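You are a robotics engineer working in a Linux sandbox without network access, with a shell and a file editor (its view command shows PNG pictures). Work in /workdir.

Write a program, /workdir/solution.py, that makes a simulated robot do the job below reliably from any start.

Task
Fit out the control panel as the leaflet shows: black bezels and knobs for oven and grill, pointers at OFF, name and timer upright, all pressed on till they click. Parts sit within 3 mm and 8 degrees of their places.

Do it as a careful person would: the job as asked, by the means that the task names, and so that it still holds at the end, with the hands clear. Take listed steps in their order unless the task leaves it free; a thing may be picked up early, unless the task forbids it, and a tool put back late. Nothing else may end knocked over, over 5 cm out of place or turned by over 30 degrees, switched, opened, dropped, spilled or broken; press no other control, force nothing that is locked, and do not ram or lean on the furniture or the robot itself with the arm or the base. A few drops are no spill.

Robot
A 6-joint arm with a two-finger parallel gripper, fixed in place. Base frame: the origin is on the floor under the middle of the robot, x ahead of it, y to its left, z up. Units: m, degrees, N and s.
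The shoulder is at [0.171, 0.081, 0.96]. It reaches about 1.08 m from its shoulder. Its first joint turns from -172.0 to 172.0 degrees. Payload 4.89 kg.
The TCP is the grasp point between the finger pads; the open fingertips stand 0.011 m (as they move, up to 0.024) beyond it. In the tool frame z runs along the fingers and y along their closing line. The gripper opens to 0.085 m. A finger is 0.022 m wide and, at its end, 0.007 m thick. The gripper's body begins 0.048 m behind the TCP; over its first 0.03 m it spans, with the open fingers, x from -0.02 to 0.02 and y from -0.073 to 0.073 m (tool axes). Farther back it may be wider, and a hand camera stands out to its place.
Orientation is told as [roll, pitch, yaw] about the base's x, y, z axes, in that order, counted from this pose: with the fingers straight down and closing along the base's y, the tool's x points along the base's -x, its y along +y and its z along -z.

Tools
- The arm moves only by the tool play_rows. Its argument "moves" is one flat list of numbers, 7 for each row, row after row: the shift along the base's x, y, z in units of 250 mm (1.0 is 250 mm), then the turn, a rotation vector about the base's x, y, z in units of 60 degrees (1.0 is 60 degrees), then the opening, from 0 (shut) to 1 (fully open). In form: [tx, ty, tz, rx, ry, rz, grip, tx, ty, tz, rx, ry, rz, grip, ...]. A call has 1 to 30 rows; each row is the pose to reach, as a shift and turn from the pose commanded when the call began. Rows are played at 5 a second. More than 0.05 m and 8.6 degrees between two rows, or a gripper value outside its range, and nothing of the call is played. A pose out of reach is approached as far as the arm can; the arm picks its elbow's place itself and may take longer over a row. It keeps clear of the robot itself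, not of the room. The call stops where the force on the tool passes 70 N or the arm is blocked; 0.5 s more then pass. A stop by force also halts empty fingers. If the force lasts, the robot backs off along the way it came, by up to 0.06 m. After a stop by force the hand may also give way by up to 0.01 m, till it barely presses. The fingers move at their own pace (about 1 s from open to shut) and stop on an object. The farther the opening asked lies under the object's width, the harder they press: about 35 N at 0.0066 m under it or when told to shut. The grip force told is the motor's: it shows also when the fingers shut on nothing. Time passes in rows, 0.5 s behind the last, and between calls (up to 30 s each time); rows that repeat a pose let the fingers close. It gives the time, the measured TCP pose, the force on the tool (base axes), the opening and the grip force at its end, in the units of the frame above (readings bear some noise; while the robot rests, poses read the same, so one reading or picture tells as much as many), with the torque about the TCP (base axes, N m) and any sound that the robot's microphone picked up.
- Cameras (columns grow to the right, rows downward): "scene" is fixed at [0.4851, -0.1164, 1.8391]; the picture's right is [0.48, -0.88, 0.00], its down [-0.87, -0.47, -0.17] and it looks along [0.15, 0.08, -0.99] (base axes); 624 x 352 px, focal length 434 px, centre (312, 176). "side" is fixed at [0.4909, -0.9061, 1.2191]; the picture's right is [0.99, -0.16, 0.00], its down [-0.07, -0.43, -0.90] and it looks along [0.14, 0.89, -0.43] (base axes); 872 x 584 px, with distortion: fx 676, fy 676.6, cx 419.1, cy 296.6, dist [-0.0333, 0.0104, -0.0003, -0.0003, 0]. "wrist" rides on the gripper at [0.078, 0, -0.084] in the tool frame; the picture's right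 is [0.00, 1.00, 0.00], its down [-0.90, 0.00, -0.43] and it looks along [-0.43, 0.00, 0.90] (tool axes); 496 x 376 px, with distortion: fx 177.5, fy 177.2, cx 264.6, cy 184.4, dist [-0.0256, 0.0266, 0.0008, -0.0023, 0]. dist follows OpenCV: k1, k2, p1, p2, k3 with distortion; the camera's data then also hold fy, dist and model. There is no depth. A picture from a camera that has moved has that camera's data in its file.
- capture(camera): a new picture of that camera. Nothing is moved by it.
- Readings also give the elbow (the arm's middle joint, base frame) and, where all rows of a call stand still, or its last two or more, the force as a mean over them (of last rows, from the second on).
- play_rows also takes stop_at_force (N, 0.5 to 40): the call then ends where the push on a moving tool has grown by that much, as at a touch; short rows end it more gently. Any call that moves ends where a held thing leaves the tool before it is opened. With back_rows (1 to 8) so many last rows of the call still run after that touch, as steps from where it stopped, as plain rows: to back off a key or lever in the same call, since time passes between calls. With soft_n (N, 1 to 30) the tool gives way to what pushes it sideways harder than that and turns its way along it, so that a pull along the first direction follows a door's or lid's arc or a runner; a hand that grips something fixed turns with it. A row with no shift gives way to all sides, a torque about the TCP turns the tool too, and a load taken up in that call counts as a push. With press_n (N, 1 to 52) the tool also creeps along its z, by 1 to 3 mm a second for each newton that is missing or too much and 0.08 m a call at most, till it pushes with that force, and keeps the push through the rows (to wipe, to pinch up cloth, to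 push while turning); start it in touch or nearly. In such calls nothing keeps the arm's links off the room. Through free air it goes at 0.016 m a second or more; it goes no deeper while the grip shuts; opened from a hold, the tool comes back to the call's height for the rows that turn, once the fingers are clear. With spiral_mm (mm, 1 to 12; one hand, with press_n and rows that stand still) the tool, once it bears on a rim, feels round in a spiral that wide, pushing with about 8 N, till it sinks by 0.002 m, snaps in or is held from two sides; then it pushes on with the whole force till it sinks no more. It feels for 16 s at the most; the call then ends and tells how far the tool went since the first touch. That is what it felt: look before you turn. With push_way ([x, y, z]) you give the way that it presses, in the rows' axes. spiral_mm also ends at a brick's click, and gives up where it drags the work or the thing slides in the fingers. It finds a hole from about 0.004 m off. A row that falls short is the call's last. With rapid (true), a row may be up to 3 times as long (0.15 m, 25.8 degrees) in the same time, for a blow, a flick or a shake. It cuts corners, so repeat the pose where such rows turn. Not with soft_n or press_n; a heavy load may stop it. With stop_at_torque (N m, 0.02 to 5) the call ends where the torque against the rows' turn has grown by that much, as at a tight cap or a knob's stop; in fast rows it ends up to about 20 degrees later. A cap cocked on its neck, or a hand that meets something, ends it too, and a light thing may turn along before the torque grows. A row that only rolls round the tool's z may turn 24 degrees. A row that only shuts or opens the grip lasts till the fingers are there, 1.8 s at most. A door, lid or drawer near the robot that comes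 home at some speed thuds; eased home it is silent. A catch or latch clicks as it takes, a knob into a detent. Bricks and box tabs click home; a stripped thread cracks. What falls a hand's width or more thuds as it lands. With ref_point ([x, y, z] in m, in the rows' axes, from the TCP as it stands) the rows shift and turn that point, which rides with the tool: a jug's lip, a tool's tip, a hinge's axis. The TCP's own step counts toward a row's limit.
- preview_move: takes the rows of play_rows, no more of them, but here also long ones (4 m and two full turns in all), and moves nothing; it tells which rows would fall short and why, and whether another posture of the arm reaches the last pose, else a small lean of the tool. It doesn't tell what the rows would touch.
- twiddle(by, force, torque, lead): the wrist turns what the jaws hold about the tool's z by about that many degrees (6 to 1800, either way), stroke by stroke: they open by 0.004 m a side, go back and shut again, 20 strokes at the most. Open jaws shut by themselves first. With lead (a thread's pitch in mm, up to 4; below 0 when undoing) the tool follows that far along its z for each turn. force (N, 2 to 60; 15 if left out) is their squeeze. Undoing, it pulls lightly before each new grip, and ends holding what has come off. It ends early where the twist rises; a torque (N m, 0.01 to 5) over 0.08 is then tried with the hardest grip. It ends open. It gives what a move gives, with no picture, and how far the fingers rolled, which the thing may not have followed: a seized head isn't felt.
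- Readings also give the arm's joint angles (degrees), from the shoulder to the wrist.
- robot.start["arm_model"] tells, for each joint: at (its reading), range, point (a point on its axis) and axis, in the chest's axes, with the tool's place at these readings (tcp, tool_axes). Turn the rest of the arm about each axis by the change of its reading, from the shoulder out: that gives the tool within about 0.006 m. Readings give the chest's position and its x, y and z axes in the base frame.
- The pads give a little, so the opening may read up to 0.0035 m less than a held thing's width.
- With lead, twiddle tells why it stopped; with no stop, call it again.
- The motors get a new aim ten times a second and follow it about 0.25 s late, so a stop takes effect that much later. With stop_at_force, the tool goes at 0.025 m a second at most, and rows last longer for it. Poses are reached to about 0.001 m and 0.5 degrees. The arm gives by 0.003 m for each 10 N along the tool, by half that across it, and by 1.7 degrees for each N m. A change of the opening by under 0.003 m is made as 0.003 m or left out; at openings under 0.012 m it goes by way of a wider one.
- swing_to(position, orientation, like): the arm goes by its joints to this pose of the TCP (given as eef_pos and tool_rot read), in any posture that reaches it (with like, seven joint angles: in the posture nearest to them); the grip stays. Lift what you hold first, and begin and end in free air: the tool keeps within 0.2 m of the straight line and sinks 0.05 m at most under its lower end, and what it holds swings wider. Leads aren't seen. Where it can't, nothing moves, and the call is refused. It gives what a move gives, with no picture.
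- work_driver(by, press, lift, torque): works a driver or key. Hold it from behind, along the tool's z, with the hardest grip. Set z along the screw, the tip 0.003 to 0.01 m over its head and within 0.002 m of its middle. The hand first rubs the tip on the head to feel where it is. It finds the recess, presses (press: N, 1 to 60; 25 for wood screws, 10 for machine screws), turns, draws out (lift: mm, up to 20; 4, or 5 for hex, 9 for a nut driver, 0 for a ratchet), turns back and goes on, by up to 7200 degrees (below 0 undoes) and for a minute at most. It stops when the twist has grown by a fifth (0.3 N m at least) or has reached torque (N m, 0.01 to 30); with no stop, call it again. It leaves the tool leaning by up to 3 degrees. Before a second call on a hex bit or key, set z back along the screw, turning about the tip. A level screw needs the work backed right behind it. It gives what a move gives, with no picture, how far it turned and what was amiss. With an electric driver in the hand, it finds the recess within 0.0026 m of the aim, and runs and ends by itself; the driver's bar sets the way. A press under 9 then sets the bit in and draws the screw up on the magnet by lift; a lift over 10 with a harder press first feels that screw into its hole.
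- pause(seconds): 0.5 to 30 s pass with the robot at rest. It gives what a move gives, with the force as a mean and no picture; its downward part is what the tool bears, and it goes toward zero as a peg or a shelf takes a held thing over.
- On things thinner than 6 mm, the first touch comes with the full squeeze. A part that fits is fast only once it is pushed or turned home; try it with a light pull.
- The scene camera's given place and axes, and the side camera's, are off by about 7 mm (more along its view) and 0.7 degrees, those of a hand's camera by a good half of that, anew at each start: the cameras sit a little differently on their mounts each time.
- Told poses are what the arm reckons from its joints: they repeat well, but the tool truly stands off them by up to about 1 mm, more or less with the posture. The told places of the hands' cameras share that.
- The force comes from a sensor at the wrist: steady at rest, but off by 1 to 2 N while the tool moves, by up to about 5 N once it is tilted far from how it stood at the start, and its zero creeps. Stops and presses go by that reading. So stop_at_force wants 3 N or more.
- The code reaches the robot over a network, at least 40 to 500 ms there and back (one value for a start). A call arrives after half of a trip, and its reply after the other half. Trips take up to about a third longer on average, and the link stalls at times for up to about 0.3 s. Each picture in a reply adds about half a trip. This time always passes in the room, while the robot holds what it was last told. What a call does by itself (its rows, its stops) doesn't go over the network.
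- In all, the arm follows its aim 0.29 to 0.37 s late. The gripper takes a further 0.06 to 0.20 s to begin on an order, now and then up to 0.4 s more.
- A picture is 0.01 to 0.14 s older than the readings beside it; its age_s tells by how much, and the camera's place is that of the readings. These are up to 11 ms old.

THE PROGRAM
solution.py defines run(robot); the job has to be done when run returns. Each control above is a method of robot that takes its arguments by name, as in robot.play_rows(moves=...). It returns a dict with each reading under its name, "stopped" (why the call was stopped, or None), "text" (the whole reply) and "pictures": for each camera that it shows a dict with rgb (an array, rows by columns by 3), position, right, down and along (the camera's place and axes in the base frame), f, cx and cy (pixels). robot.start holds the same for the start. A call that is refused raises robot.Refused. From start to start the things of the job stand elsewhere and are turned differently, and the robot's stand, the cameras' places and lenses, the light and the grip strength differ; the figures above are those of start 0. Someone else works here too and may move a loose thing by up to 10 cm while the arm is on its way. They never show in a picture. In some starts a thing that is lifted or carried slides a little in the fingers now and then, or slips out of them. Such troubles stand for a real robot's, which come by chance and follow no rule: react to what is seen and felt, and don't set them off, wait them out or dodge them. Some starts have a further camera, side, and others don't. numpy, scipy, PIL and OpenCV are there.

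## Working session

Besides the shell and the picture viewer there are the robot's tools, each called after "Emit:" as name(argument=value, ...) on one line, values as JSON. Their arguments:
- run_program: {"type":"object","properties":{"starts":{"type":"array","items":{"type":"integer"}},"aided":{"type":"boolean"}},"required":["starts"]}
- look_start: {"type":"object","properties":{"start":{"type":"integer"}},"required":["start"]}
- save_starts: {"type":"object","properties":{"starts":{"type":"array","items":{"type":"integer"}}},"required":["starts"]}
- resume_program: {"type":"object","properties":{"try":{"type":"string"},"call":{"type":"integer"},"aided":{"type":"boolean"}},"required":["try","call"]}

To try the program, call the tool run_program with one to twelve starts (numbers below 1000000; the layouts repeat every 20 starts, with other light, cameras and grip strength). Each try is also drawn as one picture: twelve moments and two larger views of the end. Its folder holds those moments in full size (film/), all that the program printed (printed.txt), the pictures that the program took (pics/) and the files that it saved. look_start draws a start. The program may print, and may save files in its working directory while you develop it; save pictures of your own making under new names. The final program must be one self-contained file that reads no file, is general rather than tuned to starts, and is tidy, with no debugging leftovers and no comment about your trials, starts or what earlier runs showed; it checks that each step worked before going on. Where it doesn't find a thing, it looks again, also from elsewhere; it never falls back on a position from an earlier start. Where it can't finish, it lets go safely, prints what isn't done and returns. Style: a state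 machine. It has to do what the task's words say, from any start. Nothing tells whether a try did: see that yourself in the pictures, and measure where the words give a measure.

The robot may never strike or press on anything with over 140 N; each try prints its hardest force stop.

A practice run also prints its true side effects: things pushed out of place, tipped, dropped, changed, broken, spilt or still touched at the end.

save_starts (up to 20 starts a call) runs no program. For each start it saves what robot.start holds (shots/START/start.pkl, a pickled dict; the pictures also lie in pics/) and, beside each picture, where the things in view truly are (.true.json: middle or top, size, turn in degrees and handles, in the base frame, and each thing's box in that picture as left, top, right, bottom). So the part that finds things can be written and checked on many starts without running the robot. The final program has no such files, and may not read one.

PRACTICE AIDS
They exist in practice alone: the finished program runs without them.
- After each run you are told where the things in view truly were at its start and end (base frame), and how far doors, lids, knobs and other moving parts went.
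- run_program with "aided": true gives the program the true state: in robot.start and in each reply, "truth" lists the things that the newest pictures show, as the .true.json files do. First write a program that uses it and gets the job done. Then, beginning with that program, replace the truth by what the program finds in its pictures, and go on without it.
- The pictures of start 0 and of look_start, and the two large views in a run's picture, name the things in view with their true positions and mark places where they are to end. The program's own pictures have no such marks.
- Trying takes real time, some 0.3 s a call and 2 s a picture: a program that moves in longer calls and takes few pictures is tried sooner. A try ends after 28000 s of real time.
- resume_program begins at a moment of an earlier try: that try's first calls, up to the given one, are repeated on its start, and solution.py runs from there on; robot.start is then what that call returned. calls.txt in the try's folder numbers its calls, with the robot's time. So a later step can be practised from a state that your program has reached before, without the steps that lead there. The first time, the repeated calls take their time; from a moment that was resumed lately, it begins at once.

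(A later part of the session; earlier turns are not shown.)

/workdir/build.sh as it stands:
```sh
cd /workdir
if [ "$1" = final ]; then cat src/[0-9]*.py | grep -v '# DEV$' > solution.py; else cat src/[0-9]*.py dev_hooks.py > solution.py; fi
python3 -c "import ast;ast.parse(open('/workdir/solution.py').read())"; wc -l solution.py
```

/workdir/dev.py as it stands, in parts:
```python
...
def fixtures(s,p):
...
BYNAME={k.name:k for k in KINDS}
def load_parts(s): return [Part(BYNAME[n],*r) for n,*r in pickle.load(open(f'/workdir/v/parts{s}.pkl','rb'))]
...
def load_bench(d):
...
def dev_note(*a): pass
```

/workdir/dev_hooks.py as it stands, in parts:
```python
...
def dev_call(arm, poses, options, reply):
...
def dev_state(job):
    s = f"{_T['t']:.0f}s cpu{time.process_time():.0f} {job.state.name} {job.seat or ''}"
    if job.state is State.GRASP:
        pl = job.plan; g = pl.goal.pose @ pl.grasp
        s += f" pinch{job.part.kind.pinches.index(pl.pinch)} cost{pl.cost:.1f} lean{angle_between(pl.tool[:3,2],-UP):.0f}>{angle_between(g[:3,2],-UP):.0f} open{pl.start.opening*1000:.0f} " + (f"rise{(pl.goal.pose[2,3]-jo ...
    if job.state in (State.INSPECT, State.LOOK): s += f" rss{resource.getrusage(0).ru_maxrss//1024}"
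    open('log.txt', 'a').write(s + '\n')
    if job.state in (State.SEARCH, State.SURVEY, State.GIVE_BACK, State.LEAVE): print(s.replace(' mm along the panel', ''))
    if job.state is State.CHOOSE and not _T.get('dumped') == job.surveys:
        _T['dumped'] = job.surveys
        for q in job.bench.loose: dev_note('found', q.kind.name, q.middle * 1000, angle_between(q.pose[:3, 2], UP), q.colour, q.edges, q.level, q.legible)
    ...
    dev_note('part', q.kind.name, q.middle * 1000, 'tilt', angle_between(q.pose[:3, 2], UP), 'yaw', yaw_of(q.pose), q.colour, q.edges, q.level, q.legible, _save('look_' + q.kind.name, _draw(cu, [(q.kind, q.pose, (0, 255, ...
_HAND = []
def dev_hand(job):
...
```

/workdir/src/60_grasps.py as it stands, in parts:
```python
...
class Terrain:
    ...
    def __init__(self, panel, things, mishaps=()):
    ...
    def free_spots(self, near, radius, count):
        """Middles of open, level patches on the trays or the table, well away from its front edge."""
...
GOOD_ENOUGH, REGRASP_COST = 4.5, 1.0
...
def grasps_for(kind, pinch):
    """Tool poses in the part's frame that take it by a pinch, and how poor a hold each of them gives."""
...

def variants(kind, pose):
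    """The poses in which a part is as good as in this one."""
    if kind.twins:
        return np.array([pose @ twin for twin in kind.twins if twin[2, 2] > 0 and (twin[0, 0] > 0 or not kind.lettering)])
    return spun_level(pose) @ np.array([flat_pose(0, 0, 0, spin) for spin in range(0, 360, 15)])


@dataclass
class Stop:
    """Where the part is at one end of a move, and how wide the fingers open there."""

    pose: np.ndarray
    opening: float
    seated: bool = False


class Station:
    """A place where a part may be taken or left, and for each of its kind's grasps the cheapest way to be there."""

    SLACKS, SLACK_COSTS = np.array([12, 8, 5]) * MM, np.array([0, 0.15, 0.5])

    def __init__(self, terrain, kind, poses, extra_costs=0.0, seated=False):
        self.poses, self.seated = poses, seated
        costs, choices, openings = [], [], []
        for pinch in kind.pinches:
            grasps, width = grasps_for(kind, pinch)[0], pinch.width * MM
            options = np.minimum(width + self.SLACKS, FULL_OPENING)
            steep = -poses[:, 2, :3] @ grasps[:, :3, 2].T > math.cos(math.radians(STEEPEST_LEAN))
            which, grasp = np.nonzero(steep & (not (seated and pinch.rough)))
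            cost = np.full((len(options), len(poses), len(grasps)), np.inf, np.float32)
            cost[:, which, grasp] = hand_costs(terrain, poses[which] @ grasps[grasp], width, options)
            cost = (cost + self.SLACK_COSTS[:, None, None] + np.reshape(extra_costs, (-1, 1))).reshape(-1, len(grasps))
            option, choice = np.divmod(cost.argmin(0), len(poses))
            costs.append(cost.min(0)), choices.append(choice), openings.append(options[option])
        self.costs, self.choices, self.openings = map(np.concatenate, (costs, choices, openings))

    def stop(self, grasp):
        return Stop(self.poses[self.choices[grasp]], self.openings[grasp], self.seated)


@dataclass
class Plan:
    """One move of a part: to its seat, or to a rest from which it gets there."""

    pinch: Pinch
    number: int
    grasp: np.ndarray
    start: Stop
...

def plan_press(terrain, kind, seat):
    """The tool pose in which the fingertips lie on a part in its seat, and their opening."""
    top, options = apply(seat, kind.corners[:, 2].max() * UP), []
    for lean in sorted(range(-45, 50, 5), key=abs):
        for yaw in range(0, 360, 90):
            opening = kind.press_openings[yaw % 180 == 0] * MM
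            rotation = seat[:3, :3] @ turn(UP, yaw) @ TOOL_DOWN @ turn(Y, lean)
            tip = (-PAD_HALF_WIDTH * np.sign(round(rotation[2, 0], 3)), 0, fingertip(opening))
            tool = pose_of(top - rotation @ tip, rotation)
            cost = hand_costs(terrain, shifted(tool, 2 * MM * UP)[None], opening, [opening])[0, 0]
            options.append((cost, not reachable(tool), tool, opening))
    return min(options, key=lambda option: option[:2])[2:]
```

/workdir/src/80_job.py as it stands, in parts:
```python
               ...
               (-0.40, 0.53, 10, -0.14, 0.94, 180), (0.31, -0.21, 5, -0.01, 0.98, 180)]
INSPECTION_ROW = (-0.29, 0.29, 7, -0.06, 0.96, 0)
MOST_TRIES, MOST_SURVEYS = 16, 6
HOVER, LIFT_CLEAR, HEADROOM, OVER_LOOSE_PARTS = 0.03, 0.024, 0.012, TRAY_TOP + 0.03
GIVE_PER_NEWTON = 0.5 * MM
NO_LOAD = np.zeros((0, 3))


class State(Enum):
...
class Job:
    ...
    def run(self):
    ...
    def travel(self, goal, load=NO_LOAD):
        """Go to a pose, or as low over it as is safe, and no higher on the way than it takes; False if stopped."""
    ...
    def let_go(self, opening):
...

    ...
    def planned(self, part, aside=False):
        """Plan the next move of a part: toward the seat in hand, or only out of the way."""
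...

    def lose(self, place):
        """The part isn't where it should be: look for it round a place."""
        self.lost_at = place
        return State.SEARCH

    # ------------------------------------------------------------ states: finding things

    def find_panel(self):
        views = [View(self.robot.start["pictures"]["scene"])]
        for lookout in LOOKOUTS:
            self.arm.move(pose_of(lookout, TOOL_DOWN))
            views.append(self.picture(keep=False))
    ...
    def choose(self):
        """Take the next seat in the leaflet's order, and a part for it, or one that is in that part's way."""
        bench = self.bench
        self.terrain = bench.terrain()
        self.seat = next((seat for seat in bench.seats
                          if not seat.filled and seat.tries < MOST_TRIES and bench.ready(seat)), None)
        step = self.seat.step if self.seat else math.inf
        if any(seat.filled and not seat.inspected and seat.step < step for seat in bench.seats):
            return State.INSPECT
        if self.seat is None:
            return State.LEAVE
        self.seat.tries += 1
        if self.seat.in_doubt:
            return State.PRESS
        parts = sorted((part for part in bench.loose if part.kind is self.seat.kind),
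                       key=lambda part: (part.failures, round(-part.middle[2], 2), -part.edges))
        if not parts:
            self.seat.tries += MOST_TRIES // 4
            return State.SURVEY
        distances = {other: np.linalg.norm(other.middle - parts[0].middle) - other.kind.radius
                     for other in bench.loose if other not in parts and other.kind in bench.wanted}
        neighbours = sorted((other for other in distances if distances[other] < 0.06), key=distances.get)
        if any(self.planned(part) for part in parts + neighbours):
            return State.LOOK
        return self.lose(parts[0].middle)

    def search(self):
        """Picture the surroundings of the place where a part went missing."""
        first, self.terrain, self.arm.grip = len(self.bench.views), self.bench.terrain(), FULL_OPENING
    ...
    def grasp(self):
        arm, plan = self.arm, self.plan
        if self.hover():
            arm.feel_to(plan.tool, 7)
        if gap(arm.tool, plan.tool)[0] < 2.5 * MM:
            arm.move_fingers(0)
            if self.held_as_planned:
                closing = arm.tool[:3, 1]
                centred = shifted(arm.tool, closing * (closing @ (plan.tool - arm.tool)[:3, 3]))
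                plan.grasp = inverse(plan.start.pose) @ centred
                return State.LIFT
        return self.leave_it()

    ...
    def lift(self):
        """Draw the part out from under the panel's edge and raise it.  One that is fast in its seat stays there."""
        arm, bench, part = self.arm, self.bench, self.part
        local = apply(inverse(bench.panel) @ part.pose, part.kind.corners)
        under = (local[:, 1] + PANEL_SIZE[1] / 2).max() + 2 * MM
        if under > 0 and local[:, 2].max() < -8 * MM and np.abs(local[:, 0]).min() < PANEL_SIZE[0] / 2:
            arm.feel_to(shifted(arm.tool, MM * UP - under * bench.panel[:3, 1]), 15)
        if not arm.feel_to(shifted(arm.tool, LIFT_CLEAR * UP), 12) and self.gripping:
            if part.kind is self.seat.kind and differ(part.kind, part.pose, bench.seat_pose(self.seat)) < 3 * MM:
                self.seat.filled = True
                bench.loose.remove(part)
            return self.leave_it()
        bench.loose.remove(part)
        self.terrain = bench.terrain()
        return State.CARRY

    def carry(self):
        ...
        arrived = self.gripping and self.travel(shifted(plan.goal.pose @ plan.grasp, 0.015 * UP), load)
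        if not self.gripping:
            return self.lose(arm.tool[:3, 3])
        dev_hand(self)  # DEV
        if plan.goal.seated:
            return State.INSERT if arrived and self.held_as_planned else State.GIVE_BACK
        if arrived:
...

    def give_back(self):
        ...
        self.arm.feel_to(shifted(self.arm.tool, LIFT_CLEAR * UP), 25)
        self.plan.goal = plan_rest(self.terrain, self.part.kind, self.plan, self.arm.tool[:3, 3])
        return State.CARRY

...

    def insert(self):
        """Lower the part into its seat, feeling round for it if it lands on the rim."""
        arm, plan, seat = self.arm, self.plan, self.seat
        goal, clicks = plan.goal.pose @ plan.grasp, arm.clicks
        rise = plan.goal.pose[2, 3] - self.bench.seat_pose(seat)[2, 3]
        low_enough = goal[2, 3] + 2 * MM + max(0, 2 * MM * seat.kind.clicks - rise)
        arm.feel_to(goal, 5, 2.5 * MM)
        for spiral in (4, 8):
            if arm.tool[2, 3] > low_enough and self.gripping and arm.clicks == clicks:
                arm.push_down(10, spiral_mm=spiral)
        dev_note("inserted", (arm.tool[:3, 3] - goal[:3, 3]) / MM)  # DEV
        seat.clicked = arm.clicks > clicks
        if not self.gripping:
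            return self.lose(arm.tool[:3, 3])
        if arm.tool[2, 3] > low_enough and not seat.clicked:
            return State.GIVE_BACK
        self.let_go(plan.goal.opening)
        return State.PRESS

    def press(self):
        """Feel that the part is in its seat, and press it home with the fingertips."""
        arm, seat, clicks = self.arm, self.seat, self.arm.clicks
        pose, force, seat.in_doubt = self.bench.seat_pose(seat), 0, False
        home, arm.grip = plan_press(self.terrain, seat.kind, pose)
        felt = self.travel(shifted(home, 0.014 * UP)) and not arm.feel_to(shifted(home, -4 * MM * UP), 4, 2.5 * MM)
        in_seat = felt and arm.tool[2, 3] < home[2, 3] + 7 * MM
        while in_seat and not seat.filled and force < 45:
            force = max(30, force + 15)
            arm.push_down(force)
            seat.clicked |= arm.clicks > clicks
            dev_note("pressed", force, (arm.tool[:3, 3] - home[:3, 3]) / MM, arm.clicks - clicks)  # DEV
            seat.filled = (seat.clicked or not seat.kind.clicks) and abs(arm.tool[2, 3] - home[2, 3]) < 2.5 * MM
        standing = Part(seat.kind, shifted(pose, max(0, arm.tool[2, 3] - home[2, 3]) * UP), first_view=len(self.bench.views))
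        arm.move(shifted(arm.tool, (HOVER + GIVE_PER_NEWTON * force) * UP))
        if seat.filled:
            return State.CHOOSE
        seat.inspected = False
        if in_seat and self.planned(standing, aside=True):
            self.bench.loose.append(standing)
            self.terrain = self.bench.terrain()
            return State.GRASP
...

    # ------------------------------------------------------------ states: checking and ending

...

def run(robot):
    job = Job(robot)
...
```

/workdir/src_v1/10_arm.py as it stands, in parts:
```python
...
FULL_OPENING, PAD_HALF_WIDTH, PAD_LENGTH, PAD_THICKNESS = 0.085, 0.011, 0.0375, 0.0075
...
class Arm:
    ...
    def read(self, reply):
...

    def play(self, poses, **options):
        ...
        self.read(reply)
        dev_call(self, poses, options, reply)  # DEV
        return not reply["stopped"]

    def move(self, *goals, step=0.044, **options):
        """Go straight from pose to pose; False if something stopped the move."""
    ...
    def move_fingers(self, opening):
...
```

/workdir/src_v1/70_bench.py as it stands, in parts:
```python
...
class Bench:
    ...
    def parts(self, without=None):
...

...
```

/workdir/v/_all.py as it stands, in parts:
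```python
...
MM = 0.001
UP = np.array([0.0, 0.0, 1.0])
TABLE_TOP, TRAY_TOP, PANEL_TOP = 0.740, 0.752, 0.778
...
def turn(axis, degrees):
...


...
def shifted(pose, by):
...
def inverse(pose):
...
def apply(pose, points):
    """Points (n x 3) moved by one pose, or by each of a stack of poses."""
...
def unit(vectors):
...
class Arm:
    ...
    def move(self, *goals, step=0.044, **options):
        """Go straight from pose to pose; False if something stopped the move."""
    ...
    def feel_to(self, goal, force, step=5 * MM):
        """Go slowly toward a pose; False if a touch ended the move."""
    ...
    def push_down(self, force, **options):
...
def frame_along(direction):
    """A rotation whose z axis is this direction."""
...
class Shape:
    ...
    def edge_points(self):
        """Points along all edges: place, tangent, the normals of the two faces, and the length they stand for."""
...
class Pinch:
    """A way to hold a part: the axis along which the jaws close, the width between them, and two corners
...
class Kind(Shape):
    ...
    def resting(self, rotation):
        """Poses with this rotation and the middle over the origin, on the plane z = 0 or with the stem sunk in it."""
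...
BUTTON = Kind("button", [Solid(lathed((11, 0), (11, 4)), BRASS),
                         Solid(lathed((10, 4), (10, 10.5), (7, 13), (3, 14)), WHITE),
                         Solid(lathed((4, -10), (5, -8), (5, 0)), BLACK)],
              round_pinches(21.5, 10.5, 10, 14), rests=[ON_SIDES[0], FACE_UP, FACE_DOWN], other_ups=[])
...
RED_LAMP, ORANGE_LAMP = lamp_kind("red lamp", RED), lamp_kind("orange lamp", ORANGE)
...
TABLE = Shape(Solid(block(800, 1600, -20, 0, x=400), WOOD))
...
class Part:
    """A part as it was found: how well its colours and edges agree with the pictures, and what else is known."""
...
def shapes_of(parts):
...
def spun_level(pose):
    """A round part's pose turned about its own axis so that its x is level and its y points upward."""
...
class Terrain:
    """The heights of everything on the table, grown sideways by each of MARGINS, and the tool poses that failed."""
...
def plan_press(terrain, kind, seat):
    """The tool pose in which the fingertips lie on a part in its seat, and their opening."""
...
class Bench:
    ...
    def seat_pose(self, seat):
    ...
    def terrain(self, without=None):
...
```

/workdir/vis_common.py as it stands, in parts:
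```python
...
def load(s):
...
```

```bash
cd /workdir && rm -rf src_v2 && cp -r src src_v2 && python3 - <<'EOF'
import re
def sub(f, old, new, n=1):
    s=open(f).read(); assert s.count(old)==n, (f, old, s.count(old)); open(f,'w').write(s.replace(old,new))
g='src/60_grasps.py'
sub(g,'''    """A place where a part may be taken or left, and for each of its kind's grasps the cheapest way to be there."""''',
      '''    """A place where a part may be taken or left, and for each grasp by some pinches the cheapest way to be there."""''')
sub(g,'''    def __init__(self, terrain, kind, poses, extra_costs=0.0, seated=False):
        self.poses, self.seated = poses, seated
        costs, choices, openings = [], [], []
        for pinch in kind.pinches:''','''    def __init__(self, terrain, kind, pinches, poses, extra_costs=0.0, seated=False):
        self.poses, self.seated = poses, seated
        costs, choices, openings = [], [], []
        for pinch in pinches:''')
s=open(g).read()
a=s.index('@dataclass\nclass Plan'); b=s.index('def plan_press')
s=s[:a]+'''@dataclass
class Plan:
    """One move of a part, by one of the grasps of a pinch: to its seat, or to a rest from which it gets there."""

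    pinch: Pinch
    number: int
    grasp: np.ndarray
    start: Stop
    goal: Stop
    cost: float

    @property
    def tool(self):
        return self.start.pose @ self.grasp


def rest_stations(terrain, kind, pinches, near):
    stations = []
    for spot in terrain.free_spots(near, kind.radius, 2):
        for up in np.array([up for up in kind.rests if np.count_nonzero(up) == 1], float):
            rotations = [turn(UP, yaw) @ frame_along(up).T for yaw in range(0, 360, 30)]
            poses = shifted(np.array([kind.resting(rotation)[0] for rotation in rotations]), spot)
            groups = poses[:, None] if kind.twins or up[2] == 0 else [poses]
            stations += [Station(terrain, kind, pinches, group) for group in groups]
    return stations


def plan_move(terrain, part, seat, direct=True):
    """The first move of the cheapest way to get a part to its seat, or None."""
    kind, pinches = part.kind, part.kind.pinches
    labels = [(pinch, number) for pinch in pinches for number in range(len(grasps_for(kind, pinch)[1]))]
    grasps, holds = (np.concatenate(column) for column in zip(*(grasps_for(kind, pinch) for pinch in pinches)))
    start = Station(terrain, kind, pinches, variants(kind, part.pose))
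    seats, rises = variants(kind, seat), np.array([0, 2, 4, 5.5]) * MM
    stations = [Station(terrain, kind, pinches, np.concatenate([shifted(seats, rise * UP) for rise in rises]),
                        np.repeat(rises / MM * 0.15, len(seats)), seated=True)]
    totals = [stations[0].costs + holds]
    if not direct or (start.costs + totals[0]).min() > GOOD_ENOUGH:
        stations += rest_stations(terrain, kind, pinches, part.middle)
        for _ in range(2):
            onward = np.min(totals, 0)
            totals[1:] = [rest.costs + holds + REGRASP_COST + (rest.costs + onward).min() for rest in stations[1:]]
    totals = np.array(totals) + start.costs
    totals[0] += 0 if direct else np.inf
    goal, grasp = np.unravel_index(totals.argmin(), totals.shape)
    if np.isinf(totals[goal, grasp]):
        return plan_rescue(terrain, part)
    return Plan(*labels[grasp], grasps[grasp], start.stop(grasp), stations[goal].stop(grasp), totals[goal, grasp])


def plan_rescue(terrain, part):
    """A move into the open by a rough pinch across the whole part, from whichever side there is room; or None."""
    kind, plans = part.kind, []
    pose = part.pose if kind.twins else spun_level(part.pose)
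    for angle in range(0, 180, 5):
        axis = turn(UP, angle)[:, 0] @ pose[:3, :3]
        extent = (kind.corners - kind.middle) @ axis / MM
        centre = kind.middle / MM + axis * (extent.min() + extent.max()) / 2
        pinch = Pinch(axis, round(np.ptp(extent)), centre - 2, centre + 2, rough=True)
        grasps, holds = grasps_for(kind, pinch)
        if len(grasps) and pinch.width * MM < FULL_OPENING - 4 * MM:
            start = Station(terrain, kind, [pinch], pose[None])
            best = (start.costs + holds).argmin()
            plans.append(Plan(pinch, best, grasps[best], start.stop(best), None, start.costs[best] + holds[best]))
    for plan in sorted((plan for plan in plans if plan.cost < np.inf), key=lambda plan: plan.cost):
        plan.goal = plan_rest(terrain, kind, plan, part.middle)
        if plan.goal:
            return plan
    return None


def plan_rest(terrain, kind, plan, near):
    """Where a part can be put down as the plan holds it, or None."""
    stations = [station for station in rest_stations(terrain, kind, [plan.pinch], near)
                if station.costs[plan.number] < np.inf]
    return min(stations, key=lambda station: station.costs[plan.number]).stop(plan.number) if stations else None


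'''+s[b:]
open(g,'w').write(s)

j='src/80_job.py'
sub(j,'INSPECTION_ROW = (-0.29, 0.29, 7, -0.06, 0.96, 0)','INSPECTION_ROW = (-0.34, 0.34, 9, -0.06, 0.96, 0)')
sub(j,"self.plan.goal = plan_rest(self.terrain, self.part.kind, self.plan, self.arm.tool[:3, 3])","self.plan.goal = plan_rest(self.terrain, self.part.kind, self.plan, self.arm.tool[:3, 3]) or self.plan.start")
sub(j,"        dev_hand(self)  # DEV\n","")
sub('src/10_arm.py','''        dev_call(self, poses, options, reply)  # DEV
''','''        dev_call(self, poses, options, reply)  # DEV
        if reply["stopped"] and "left the tool" in reply["stopped"] and self.grip == 0:
            self.move_fingers(0)
''')
sub('dev_hooks.py',"pinch{job.part.kind.pinches.index(pl.pinch)}","pinch{job.part.kind.pinches.index(pl.pinch) if pl.pinch in job.part.kind.pinches else 'RESCUE'}")
EOF
cat > t25.py <<'EOF'
from dev import *
b=load_bench('runs/010_start49'); b.views=b.views[:1]
b.loose=[Part(BYNAME[n],p) for n,p in pickle.load(open('v/l49.pkl','rb'))]
for q in b.loose:
    if q.kind in (BUTTON,ORANGE_LAMP):
        k=q.kind; t=b.terrain(q)
        t0=time.time(); p=plan_rescue(t,q)
        if p:
            tool=inverse(b.panel)@p.tool
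            print(k.name,p.cost,p.pinch.width,p.start.opening,tool[:3,2].round(2),tool[:3,1].round(2),(tool[:3,3]*1000).round(0),p.goal.pose.round(3),time.time()-t0)
        else: print(k.name,None,time.time()-t0)
tr=pickle.load(open('/workdir/v/trays.pkl','rb')); cal=pickle.load(open('/workdir/v/cal.pkl','rb'))
for s in range(20):
    p=cal[s][0]; out=[]
    for t in tr[s]:
        e=apply(inverse(p)@t,[(x,0.078,0) for x in np.linspace(-0.208,0.208,50)]); e=e[np.abs(e[:,0])<0.3]
        out.append((round((-0.07-e[:,1].max())*1000),round((-0.07-e[:,1].min())*1000)))
    print(s,out,end=' | ')
EOF
export OMP_NUM_THREADS=1 OPENBLAS_NUM_THREADS=1; python3 t25.py
```

```text
orange lamp 2.0343140397293835 19 0.031 [ 0. -0. -1.] [-1.   -0.01  0.  ] [-119.  -87.  -10.] [[-0.866  0.    -0.5    0.648]
 [-0.5    0.     0.866 -0.228]
 [ 0.     1.     0.     0.76 ]
 [ 0.     0.     0.     1.   ]] 3.799459457397461
button 2.0976678506908297 22 0.034 [-0.    0.26 -0.97] [-1.   -0.01  0.  ] [-187.  -93.   -7.] [[-0.5   -0.866  0.     0.645]
 [-0.866  0.5    0.     0.247]
 [ 0.     0.    -1.     0.766]
 [ 0.     0.     0.     1.   ]] 4.364353895187378
0 [(48, 55), (55, 62)] | 1 [(46, 54), (55, 64)] | 2 [(58, 70), (47, 57)] | 3 [(43, 58), (55, 59)] | 4 [(34, 41), (43, 48)] | 5 [(59, 75), (45, 55)] | 6 [(49, 56), (41, 49)] | 7 [(59, 66), (49, 57)] | 8 [(45, 46), (38, 46)] | 9 [(29, 37), (28, 30)] | 10 [(51, 56), (61, 63)] | 11 [(46, 52), (54, 60)] | 12 [(28, 54), (37, 42)] | 13 [(52, 64), (41, 49)] | 14 [(40, 41), (19, 27)] | 15 [(44, 51), (36, 43)] | 16 [(53, 54), (50, 51)] | 17 [(46, 54), (53, 61)] | 18 [(62, 67), (57, 61)] | 19 [(49, 50), (39, 52)] | 
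```

```bash
cd /workdir && cat > t26.py <<'EOF'
from dev import *
rng=np.random.default_rng(int(sys.argv[1])); cal=pickle.load(open('/workdir/v/cal.pkl','rb'))
def inside(things,pts):
    for sh,po in things:
        if sh is TABLE: continue
        loc=apply(inverse(po),pts)
        for so in sh.solids[:3]:
            if ((loc@so.planes[:,:3].T+so.planes[:,3]).max(1)<-0.0003).any(): return True
    return False
def feasible(t,q):
    k=q.kind
    st=Station(t,k,k.pinches,variants(k,q.pose))
    if np.isfinite(st.costs).any(): return 'n'
    return 'r' if plan_rescue(t,q) else '-'
for s in map(int,sys.argv[2:]):
    p=cal[s][0]; fx=fixtures(s,p); parts=[q for q in load_parts(s) if q.kind not in (RED_LAMP,ORANGE_LAMP,BUTTON)]
    things=fx+shapes_of(parts); t=Terrain(p,things); res=''
    while len(res)<25:
        k=[RED_LAMP,RED_LAMP,BUTTON][rng.integers(3)]; up=unit(np.array(k.rests[rng.integers(len(k.rests))],float))
        if up[2]==1: continue
        u=rng.uniform(-0.32,0.32); v=rng.uniform(-0.14,-0.065); yaw=rng.uniform(0,360)
        pose=shifted(k.resting(turn(UP,yaw)@frame_along(up).T)[0],apply(p,(u,v,TABLE_TOP-PANEL_TOP)))
        pts=apply(pose,k.edge_points[0])
        if inside(things,pts): continue
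        d=[a for a in ((1,0,0),(-1,0,0)) if inside(things,pts+0.003*np.array(a))]
        if not d: continue
        r=feasible(t,Part(k,pose)); res+=r
        if r=='-': print('   none',s,k.name,up.round(2),round(u*1000),round(v*1000),'axis',(p[:3,:3].T@pose[:3,2]).round(2),d)
    print(s,res,flush=True)
EOF
export OMP_NUM_THREADS=1 OPENBLAS_NUM_THREADS=1; (python3 t26.py 1 9 14 4 > v/o1.txt 2>&1 &  python3 t26.py 2 12 8 16 > v/o2.txt 2>&1; wait); cat v/o1.txt v/o2.txt
```

```text
   none 9 red lamp [ 0.    0.99 -0.17] -44 -75 axis [-0.73  0.66 -0.17] [(1, 0, 0)]
   none 9 red lamp [ 0.    0.99 -0.17] -152 -76 axis [-0.62  0.77 -0.17] [(1, 0, 0)]
   none 9 red lamp [ 0.    0.99 -0.17] 122 -78 axis [ 0.76  0.62 -0.17] [(1, 0, 0)]
   none 9 red lamp [ 0.    0.99 -0.17] 260 -75 axis [-0.46 -0.87 -0.17] [(1, 0, 0)]
   none 9 button [ 0.  0. -1.] 131 -75 axis [ 0.  0. -1.] [(1, 0, 0)]
   none 9 red lamp [0. 1. 0.] 160 -87 axis [ 0.92 -0.39  0.  ] [(-1, 0, 0)]
   none 9 red lamp [ 0.    0.99 -0.17] -270 -76 axis [ 0.9   0.4  -0.17] [(1, 0, 0)]
9 rr--rrr-nrn-nn-n-nrnrn-nn
   none 14 red lamp [ 0.    0.99 -0.17] -170 -72 axis [ 0.97  0.19 -0.17] [(1, 0, 0)]
   none 14 red lamp [0. 1. 0.] 265 -84 axis [0.37 0.93 0.  ] [(-1, 0, 0)]
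14 -nnnrnnnnnnnnrnnrrnrn-nnn
   none 4 red lamp [ 0.    0.99 -0.17] 178 -75 axis [ 0.78  0.6  -0.17] [(1, 0, 0)]
   none 4 red lamp [0. 1. 0.] 256 -72 axis [-0.99  0.11  0.  ] [(1, 0, 0)]
   none 4 red lamp [ 0.    0.99 -0.17] 213 -75 axis [ 0.78  0.6  -0.17] [(1, 0, 0)]
   none 4 red lamp [ 0.    0.99 -0.17] 19 -74 axis [ 0.99  0.01 -0.17] [(1, 0, 0)]
4 r-nn-r-nnnnn-nnrnnrrnnnnn
   none 12 red lamp [ 0.    0.99 -0.17] 123 -73 axis [ 0.99 -0.04 -0.17] [(1, 0, 0)]
   none 12 red lamp [ 0.    0.99 -0.17] 104 -76 axis [-0.84  0.52 -0.17] [(1, 0, 0)]
12 nnrrnnnn-nnnnnnn-nnrnrnnn
8 nrnrnnnrnnnnnnnrnnnnnnrrr
   none 16 red lamp [ 0.    0.99 -0.17] -243 -73 axis [-0.97  0.19 -0.17] [(1, 0, 0)]
   none 16 red lamp [ 0.    0.99 -0.17] 135 -74 axis [-0.87  0.47 -0.17] [(1, 0, 0)]
16 nnnnnnrrnnrnn-nnnnnrnr-nn
```

```bash
cd /workdir && python3 - <<'EOF'
def sub(f, old, new, n=1):
    s=open(f).read(); assert s.count(old)==n, (f, old, s.count(old)); open(f,'w').write(s.replace(old,new))
g='src/60_grasps.py'
sub(g,'''    goal: Stop
    cost: float

''','''    goal: Stop
    cost: float
    reach_in: float = 0.0  # how far the fingers then go on under the panel's edge to fetch the part

''')
sub(g,'''def variants(kind, pose):''','''def all_grasps(kind, pinches):
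    """The grasps by several pinches: their (pinch, number), their tool poses and their holds."""
    labels = [(pinch, number) for pinch in pinches for number in range(len(grasps_for(kind, pinch)[1]))]
    return labels, *(np.concatenate(column) for column in zip(*(grasps_for(kind, pinch) for pinch in pinches)))


def variants(kind, pose):''')
sub(g,'''    labels = [(pinch, number) for pinch in pinches for number in range(len(grasps_for(kind, pinch)[1]))]
    grasps, holds = (np.concatenate(column) for column in zip(*(grasps_for(kind, pinch) for pinch in pinches)))
    start =''','''    labels, grasps, holds = all_grasps(kind, pinches)
    start =''')
s=open(g).read()
a=s.index('def plan_rescue'); b=s.index('def plan_rest')
s=s[:a]+'''def plan_rescue(terrain, part):
    """A move into the open by a rough pinch across the whole part, from whichever side there is room; or None."""
    kind, inward, pinches = part.kind, terrain.panel[:3, 1], []
    pose = part.pose if kind.twins else spun_level(part.pose)
    for angle in range(0, 180, 5):
        axis = turn(UP, angle)[:, 0] @ pose[:3, :3]
        extent = (kind.corners - kind.middle) @ axis / MM
        centre = kind.middle / MM + axis * (extent.min() + extent.max()) / 2
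        pinches.append(Pinch(axis, min(round(np.ptp(extent)), 80), centre - 2, centre + 2, rough=True))
    labels, grasps, holds = all_grasps(kind, pinches)
    leeway = np.maximum(0.02 * (pose @ grasps)[:, :3, 2] @ inward, 0)
    for depth in np.array([0, 2, 4.5]) * MM:
        start = Station(terrain, kind, pinches, shifted(pose, -depth * inward)[None])
        costs = np.where(leeway >= depth, start.costs + holds, np.inf)
        for best in (best for best in np.argsort(costs)[:8] if costs[best] < np.inf):
            plan = Plan(*labels[best], grasps[best], start.stop(best), None, costs[best], depth)
            plan.goal = plan_rest(terrain, kind, plan, part.middle)
            if plan.goal:
                return plan
    return None


'''+s[b:]
open(g,'w').write(s)
EOF
sed -i "s/    st=Station(t,k,k.pinches,variants(k,q.pose))/    st=Station(t,k,k.pinches,variants(k,q.pose))/; s/    return 'r' if plan_rescue(t,q) else '-'/    p=plan_rescue(t,q); return str(int(p.reach_in*1000)) if p else '-'/" t26.py
export OMP_NUM_THREADS=1 OPENBLAS_NUM_THREADS=1; time (python3 t26.py 1 9 14 4 > v/o1.txt 2>&1 &  python3 t26.py 2 12 8 16 > v/o2.txt 2>&1; wait); cat v/o1.txt v/o2.txt
```

```text
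   none 9 red lamp [ 0.    0.99 -0.17] -152 -76 axis [-0.62  0.77 -0.17] [(1, 0, 0)]
   none 9 red lamp [ 0.    0.99 -0.17] 122 -78 axis [ 0.76  0.62 -0.17] [(1, 0, 0)]
   none 9 button [ 0.  0. -1.] 131 -75 axis [ 0.  0. -1.] [(1, 0, 0)]
   none 9 red lamp [0. 1. 0.] 160 -87 axis [ 0.92 -0.39  0.  ] [(-1, 0, 0)]
9 002-000-n0n2nn-n-n0n0n0nn
   none 14 red lamp [ 0.    0.99 -0.17] -170 -72 axis [ 0.97  0.19 -0.17] [(1, 0, 0)]
   none 14 red lamp [0. 1. 0.] 265 -84 axis [0.37 0.93 0.  ] [(-1, 0, 0)]
14 -nnn0nnnnnnnn0nn00n0n-nnn
   none 4 red lamp [ 0.    0.99 -0.17] 178 -75 axis [ 0.78  0.6  -0.17] [(1, 0, 0)]
   none 4 red lamp [ 0.    0.99 -0.17] 213 -75 axis [ 0.78  0.6  -0.17] [(1, 0, 0)]
4 0-nn20-nnnnn0nn0nn00nnnnn
12 nn00nnnn0nnnnnnn0nn0n0nnn
8 n0n0nnn0nnnnnnn0nnnnnn000
   none 16 red lamp [ 0.    0.99 -0.17] -243 -73 axis [-0.97  0.19 -0.17] [(1, 0, 0)]
   none 16 red lamp [ 0.    0.99 -0.17] 135 -74 axis [-0.87  0.47 -0.17] [(1, 0, 0)]
16 nnnnnn00nn0nn-nnnnn0n0-nn
real	2m21.769s
user	3m52.615s
sys	0m1.319s
```

```bash
cd /workdir && python3 - <<'EOF'
def sub(f, old, new, n=1):
    s=open(f).read(); assert s.count(old)==n, (f, old, s.count(old)); open(f,'w').write(s.replace(old,new))
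g='src/60_grasps.py'
sub(g,'''def rest_stations(terrain, kind, pinches, near):
    stations = []
    for spot in terrain.free_spots(near, kind.radius, 2):
        for up in np.array([up for up in kind.rests if np.count_nonzero(up) == 1], float):''','''def rest_stations(terrain, kind, pinches, near, ups=None):
    """Stations in the open, for the part lying squarely on one of its faces or with one of these directions up."""
    stations = []
    for spot in terrain.free_spots(near, kind.radius, 2):
        for up in np.array(ups or [up for up in kind.rests if np.count_nonzero(up) == 1], float):''')
sub(g,'''def plan_rest(terrain, kind, plan, near):
    """Where a part can be put down as the plan holds it, or None."""
    stations = [station for station in rest_stations(terrain, kind, [plan.pinch], near)''','''def plan_rest(terrain, kind, plan, near, ups=None):
    """Where a part can be put down as the plan holds it, or None."""
    stations = [station for station in rest_stations(terrain, kind, [plan.pinch], near, ups)''')
sub(g,'''        for best in (best for best in np.argsort(costs)[:8] if costs[best] < np.inf):
            plan = Plan(*labels[best], grasps[best], start.stop(best), None, costs[best], depth)
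            plan.goal = plan_rest(terrain, kind, plan, part.middle)
            if plan.goal:
                return plan
    return None''','''        best = costs.argmin()
        if costs[best] < np.inf:
            plan = Plan(*labels[best], grasps[best], start.stop(best), None, costs[best], depth)
            plan.goal = plan_rest(terrain, kind, plan, part.middle, [pose[2, :3]])
            return plan.goal and plan
    return None''')
EOF
export OMP_NUM_THREADS=1 OPENBLAS_NUM_THREADS=1; time (python3 t26.py 1 9 14 4 > v/o1.txt 2>&1 &  python3 t26.py 2 12 8 16 > v/o2.txt 2>&1; wait); cat v/o1.txt v/o2.txt
```

```text
   none 9 red lamp [ 0.    0.99 -0.17] 122 -78 axis [ 0.76  0.62 -0.17] [(1, 0, 0)]
   none 9 button [ 0.  0. -1.] 131 -75 axis [ 0.  0. -1.] [(1, 0, 0)]
   none 9 red lamp [0. 1. 0.] 160 -87 axis [ 0.92 -0.39  0.  ] [(-1, 0, 0)]
9 0000000-n0n2nn-n-n0n0n0nn
   none 14 red lamp [0. 1. 0.] 265 -84 axis [0.37 0.93 0.  ] [(-1, 0, 0)]
14 2nnn0nnnnnnnn0nn00n0n-nnn
4 00nn200nnnnn0nn0nn00nnnnn
12 nn00nnnn0nnnnnnn0nn0n0nnn
8 n0n0nnn0nnnnnnn0nnnnnn000
16 nnnnnn00nn0nn0nnnnn0n00nn
real	2m4.806s
user	3m26.571s
sys	0m1.471s
```

```bash
cd /workdir && python3 - <<'EOF'
def sub(f, old, new, n=1):
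    s=open(f).read(); assert s.count(old)==n, (f, old, s.count(old)); open(f,'w').write(s.replace(old,new))
j='src/80_job.py'
sub(j,'''GIVE_PER_NEWTON = 0.5 * MM
''','''GIVE_PER_NEWTON = 0.5 * MM
ENTERED = 7.5 * MM  # a part no higher than this over its seat has found its way in
''')
sub(j,'''        self.lost_at = place
        return State.SEARCH
''','''        self.lost_at = place
        return State.SEARCH

    def lose_from_hand(self):
        """The part has left the fingers.  Over its seat it may have dropped into that, where it hardly shows."""
        place = self.arm.tool[:3, 3]
        self.seat.in_doubt = self.plan.goal.seated and np.linalg.norm((place - self.plan.goal.pose[:3, 3])[:2]) < 0.04
        return self.lose(place)
''')
sub(j,'''        self.seat.tries += 1
        if self.seat.in_doubt:
            return State.PRESS
''','''        self.seat.tries += 1
        place = bench.seat_pose(self.seat)[:3, 3]
        if self.seat.in_doubt and all(np.linalg.norm(part.middle - place) > 0.05 for part in bench.loose):
            return State.PRESS
        self.seat.in_doubt = False
''')
sub(j,'''            return State.LOOK
        return self.lose(parts[0].middle)
''','''            return State.LOOK
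        self.seat.tries += MOST_TRIES // 8
        bench.loose.remove(parts[0])
        return self.lose(parts[0].middle)
''')
sub(j,'''            arm.move_fingers(0)
            if self.held_as_planned:''','''            if plan.reach_in:
                arm.feel_to(shifted(plan.tool, plan.reach_in * self.bench.panel[:3, 1]), 7, 1.5 * MM)
            arm.move_fingers(0)
            if plan.reach_in:
                arm.feel_to(plan.tool, 15)
            if self.held_as_planned:''')
sub(j,"local = apply(inverse(bench.panel) @ part.pose, part.kind.corners)","local = apply(inverse(bench.panel) @ self.plan.start.pose, part.kind.corners)")
sub(j,'''        if not self.gripping:
            return self.lose(arm.tool[:3, 3])
        if plan.goal.seated:''','''        if not self.gripping:
            return self.lose_from_hand()
        if plan.goal.seated:''')
s=open(j).read()
a=s.index('    def insert(self):'); b=s.index('    # ------------------------------------------------------------ states: checking and ending')
s=s[:a]+'''    def insert(self):
        """Lower the part into its seat, feeling round for it if it lands on the rim."""
        arm, plan, seat = self.arm, self.plan, self.seat
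        goal, clicks = plan.goal.pose @ plan.grasp, arm.clicks
        home = goal[2, 3] - plan.goal.pose[2, 3] + self.bench.seat_pose(seat)[2, 3]
        all_the_way = max(goal[2, 3], home + 2 * MM * seat.kind.clicks) + 2 * MM
        arm.feel_to(goal, 5, 2.5 * MM)
        for spiral, low_enough in ((4, all_the_way), (7, home + ENTERED)):
            if arm.tool[2, 3] > low_enough and self.gripping and arm.clicks == clicks:
                arm.push_down(10, spiral_mm=spiral)
        dev_note("inserted", (arm.tool[:3, 3] - goal[:3, 3]) / MM)  # DEV
        seat.clicked = arm.clicks > clicks
        if not self.gripping:
            return self.lose_from_hand()
        if arm.tool[2, 3] > home + ENTERED and not seat.clicked:
            return State.GIVE_BACK
        self.let_go(plan.goal.opening)
        return State.PRESS

    def press(self):
        """Feel that the part is in its seat, and press it home with the fingertips; take out one that won't go."""
        arm, bench, seat, clicks = self.arm, self.bench, self.seat, self.arm.clicks
        pose, force = bench.seat_pose(seat), 0
        home, arm.grip = plan_press(self.terrain, seat.kind, pose)
        felt = self.travel(shifted(home, 0.014 * UP)) and not arm.feel_to(shifted(home, -4 * MM * UP), 4, 2.5 * MM)
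        entered = felt and arm.tool[2, 3] < home[2, 3] + ENTERED
        while entered and not seat.filled and force < 45:
            force = max(30, force + 15)
            arm.push_down(force)
            seat.clicked |= arm.clicks > clicks
            dev_note("pressed", force, (arm.tool[:3, 3] - home[:3, 3]) / MM, arm.clicks - clicks)  # DEV
            seat.filled = (seat.clicked or not seat.kind.clicks) and abs(arm.tool[2, 3] - home[2, 3]) < 2.5 * MM
        standing = Part(seat.kind, shifted(pose, max(0, arm.tool[2, 3] - home[2, 3]) * UP), first_view=len(bench.views))
        arm.move(shifted(arm.tool, (HOVER + GIVE_PER_NEWTON * force) * UP))
        looked, seat.in_doubt = seat.in_doubt, False
        if seat.filled:
            return State.CHOOSE
        seat.inspected = False
        if (entered or felt and looked) and self.planned(standing, aside=True):
            bench.loose.append(standing)
            self.terrain = bench.terrain()
            return State.GRASP
        seat.in_doubt = felt
        return self.lose(pose[:3, 3])

'''+s[b:]
open(j,'w').write(s)
EOF
bash build.sh; cat mock.py | head -70
```

```text
1921 solution.py
# smoke test: runs the job's states on a robot that obeys and replays pictures of run 009
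import os,sys,pickle,json,glob,numpy as np
os.makedirs('/tmp/mock',exist_ok=True); os.chdir('/tmp/mock'); open('log.txt','w')
exec(compile(open('/workdir/solution.py').read(),'/workdir/solution.py','exec'))
o=pickle.load(open('/workdir/runs/009_start44/bench.pkl','rb'))
class R:
    class Refused(Exception): pass
    def __init__(s):
        s.t=pose_of((0.4,-0.2,1.02),TOOL_DOWN); s.w=0.085; s.n=0; s.start=s.rep(); s.job=None
    def rep(s,stop=None,text=''):
        return dict(eef_pos=s.t[:3,3].copy(),tool_rot=Rotation.from_matrix(s.t[:3,:3]@TOOL_DOWN.T).as_euler('xyz',degrees=True),gripper_width=s.w,text=text,stopped=stop,time_s=s.n,force=[0,0,0])
    def play_rows(s,moves,**k):
        m=np.reshape(moves,(-1,7)); s.n+=1; assert len(m)<=30
        d=np.diff(np.vstack([np.zeros(7),m]),axis=0); assert np.linalg.norm(d[:,:3],axis=1).max()*0.25<=0.05
        m=m[-1]; s.t=pose_of(s.t[:3,3]+m[:3]*.25,Rotation.from_rotvec(m[3:6]*60,degrees=True).as_matrix()@s.t[:3,:3]); s.w=m[6]*.085
        j=s.job
        if s.w==0 and j.state is not State.PRESS: s.w=j.plan.pinch.width*MM
        if j.state is State.PRESS and 'stop_at_force' in k: s.t=shifted(s.t,0.004*UP); return s.rep('touch')
        return s.rep(text='heard: snap' if 'press_n' in k and 'spiral_mm' not in k else '')
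r=R(); job=Job(r); r.job=job; b=job.bench; b.panel=o['panel']; b.mount[:]=o['mount']
V=[]
for w in o['views']:
    v=View.__new__(View); v.__dict__.update(w); v.cover=None; v.mount=b.mount; v.truth=None; V.append(v)
V=V[:30]+V[-6:]; del o
b.views=V[:30]; b.take_stock(0); print(len(b.loose),resource.getrusage(0).ru_maxrss//1024)
def picture(keep=True):
    if keep: b.views.append(V[30+len(b.views)%6] if job.state is State.INSPECT else V[0])
    return V[0]
job.picture=picture
dev_hand=lambda job:None
b.review=lambda *a:None
b.examine=lambda p:p
dev_part=lambda *a:None
job.state=State.CHOOSE; job.run(); print([str(s) for s in b.seats if not s.filled],resource.getrusage(0).ru_maxrss//1024)
```

```bash
cd /workdir && python3 - <<'EOF'
def sub(f, old, new, n=1):
    s=open(f).read(); assert s.count(old)==n, (f, old, s.count(old)); open(f,'w').write(s.replace(old,new))
j='src/80_job.py'
sub(j,'''        felt = self.travel(shifted(home, 0.014 * UP)) and not arm.feel_to(shifted(home, -4 * MM * UP), 4, 2.5 * MM)
''','''        arrived = self.travel(shifted(home, (0.04 if seat.in_doubt else 0.014) * UP))
        felt = arrived and not arm.feel_to(shifted(home, -4 * MM * UP), 4, 2.5 * MM)
''')
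s=open('dev_hooks.py').read()
a=s.index('_HAND = []'); b=s.index('def run(robot)')
open('dev_hooks.py','w').write(s[:a]+s[b:])
EOF
bash build.sh; export OMP_NUM_THREADS=1 OPENBLAS_NUM_THREADS=1; time python3 mock.py
```

```text
1915 solution.py
20 216
350s cpu106 LEAVE 
[] 347
real	1m46.742s
user	1m44.158s
sys	0m1.965s
```

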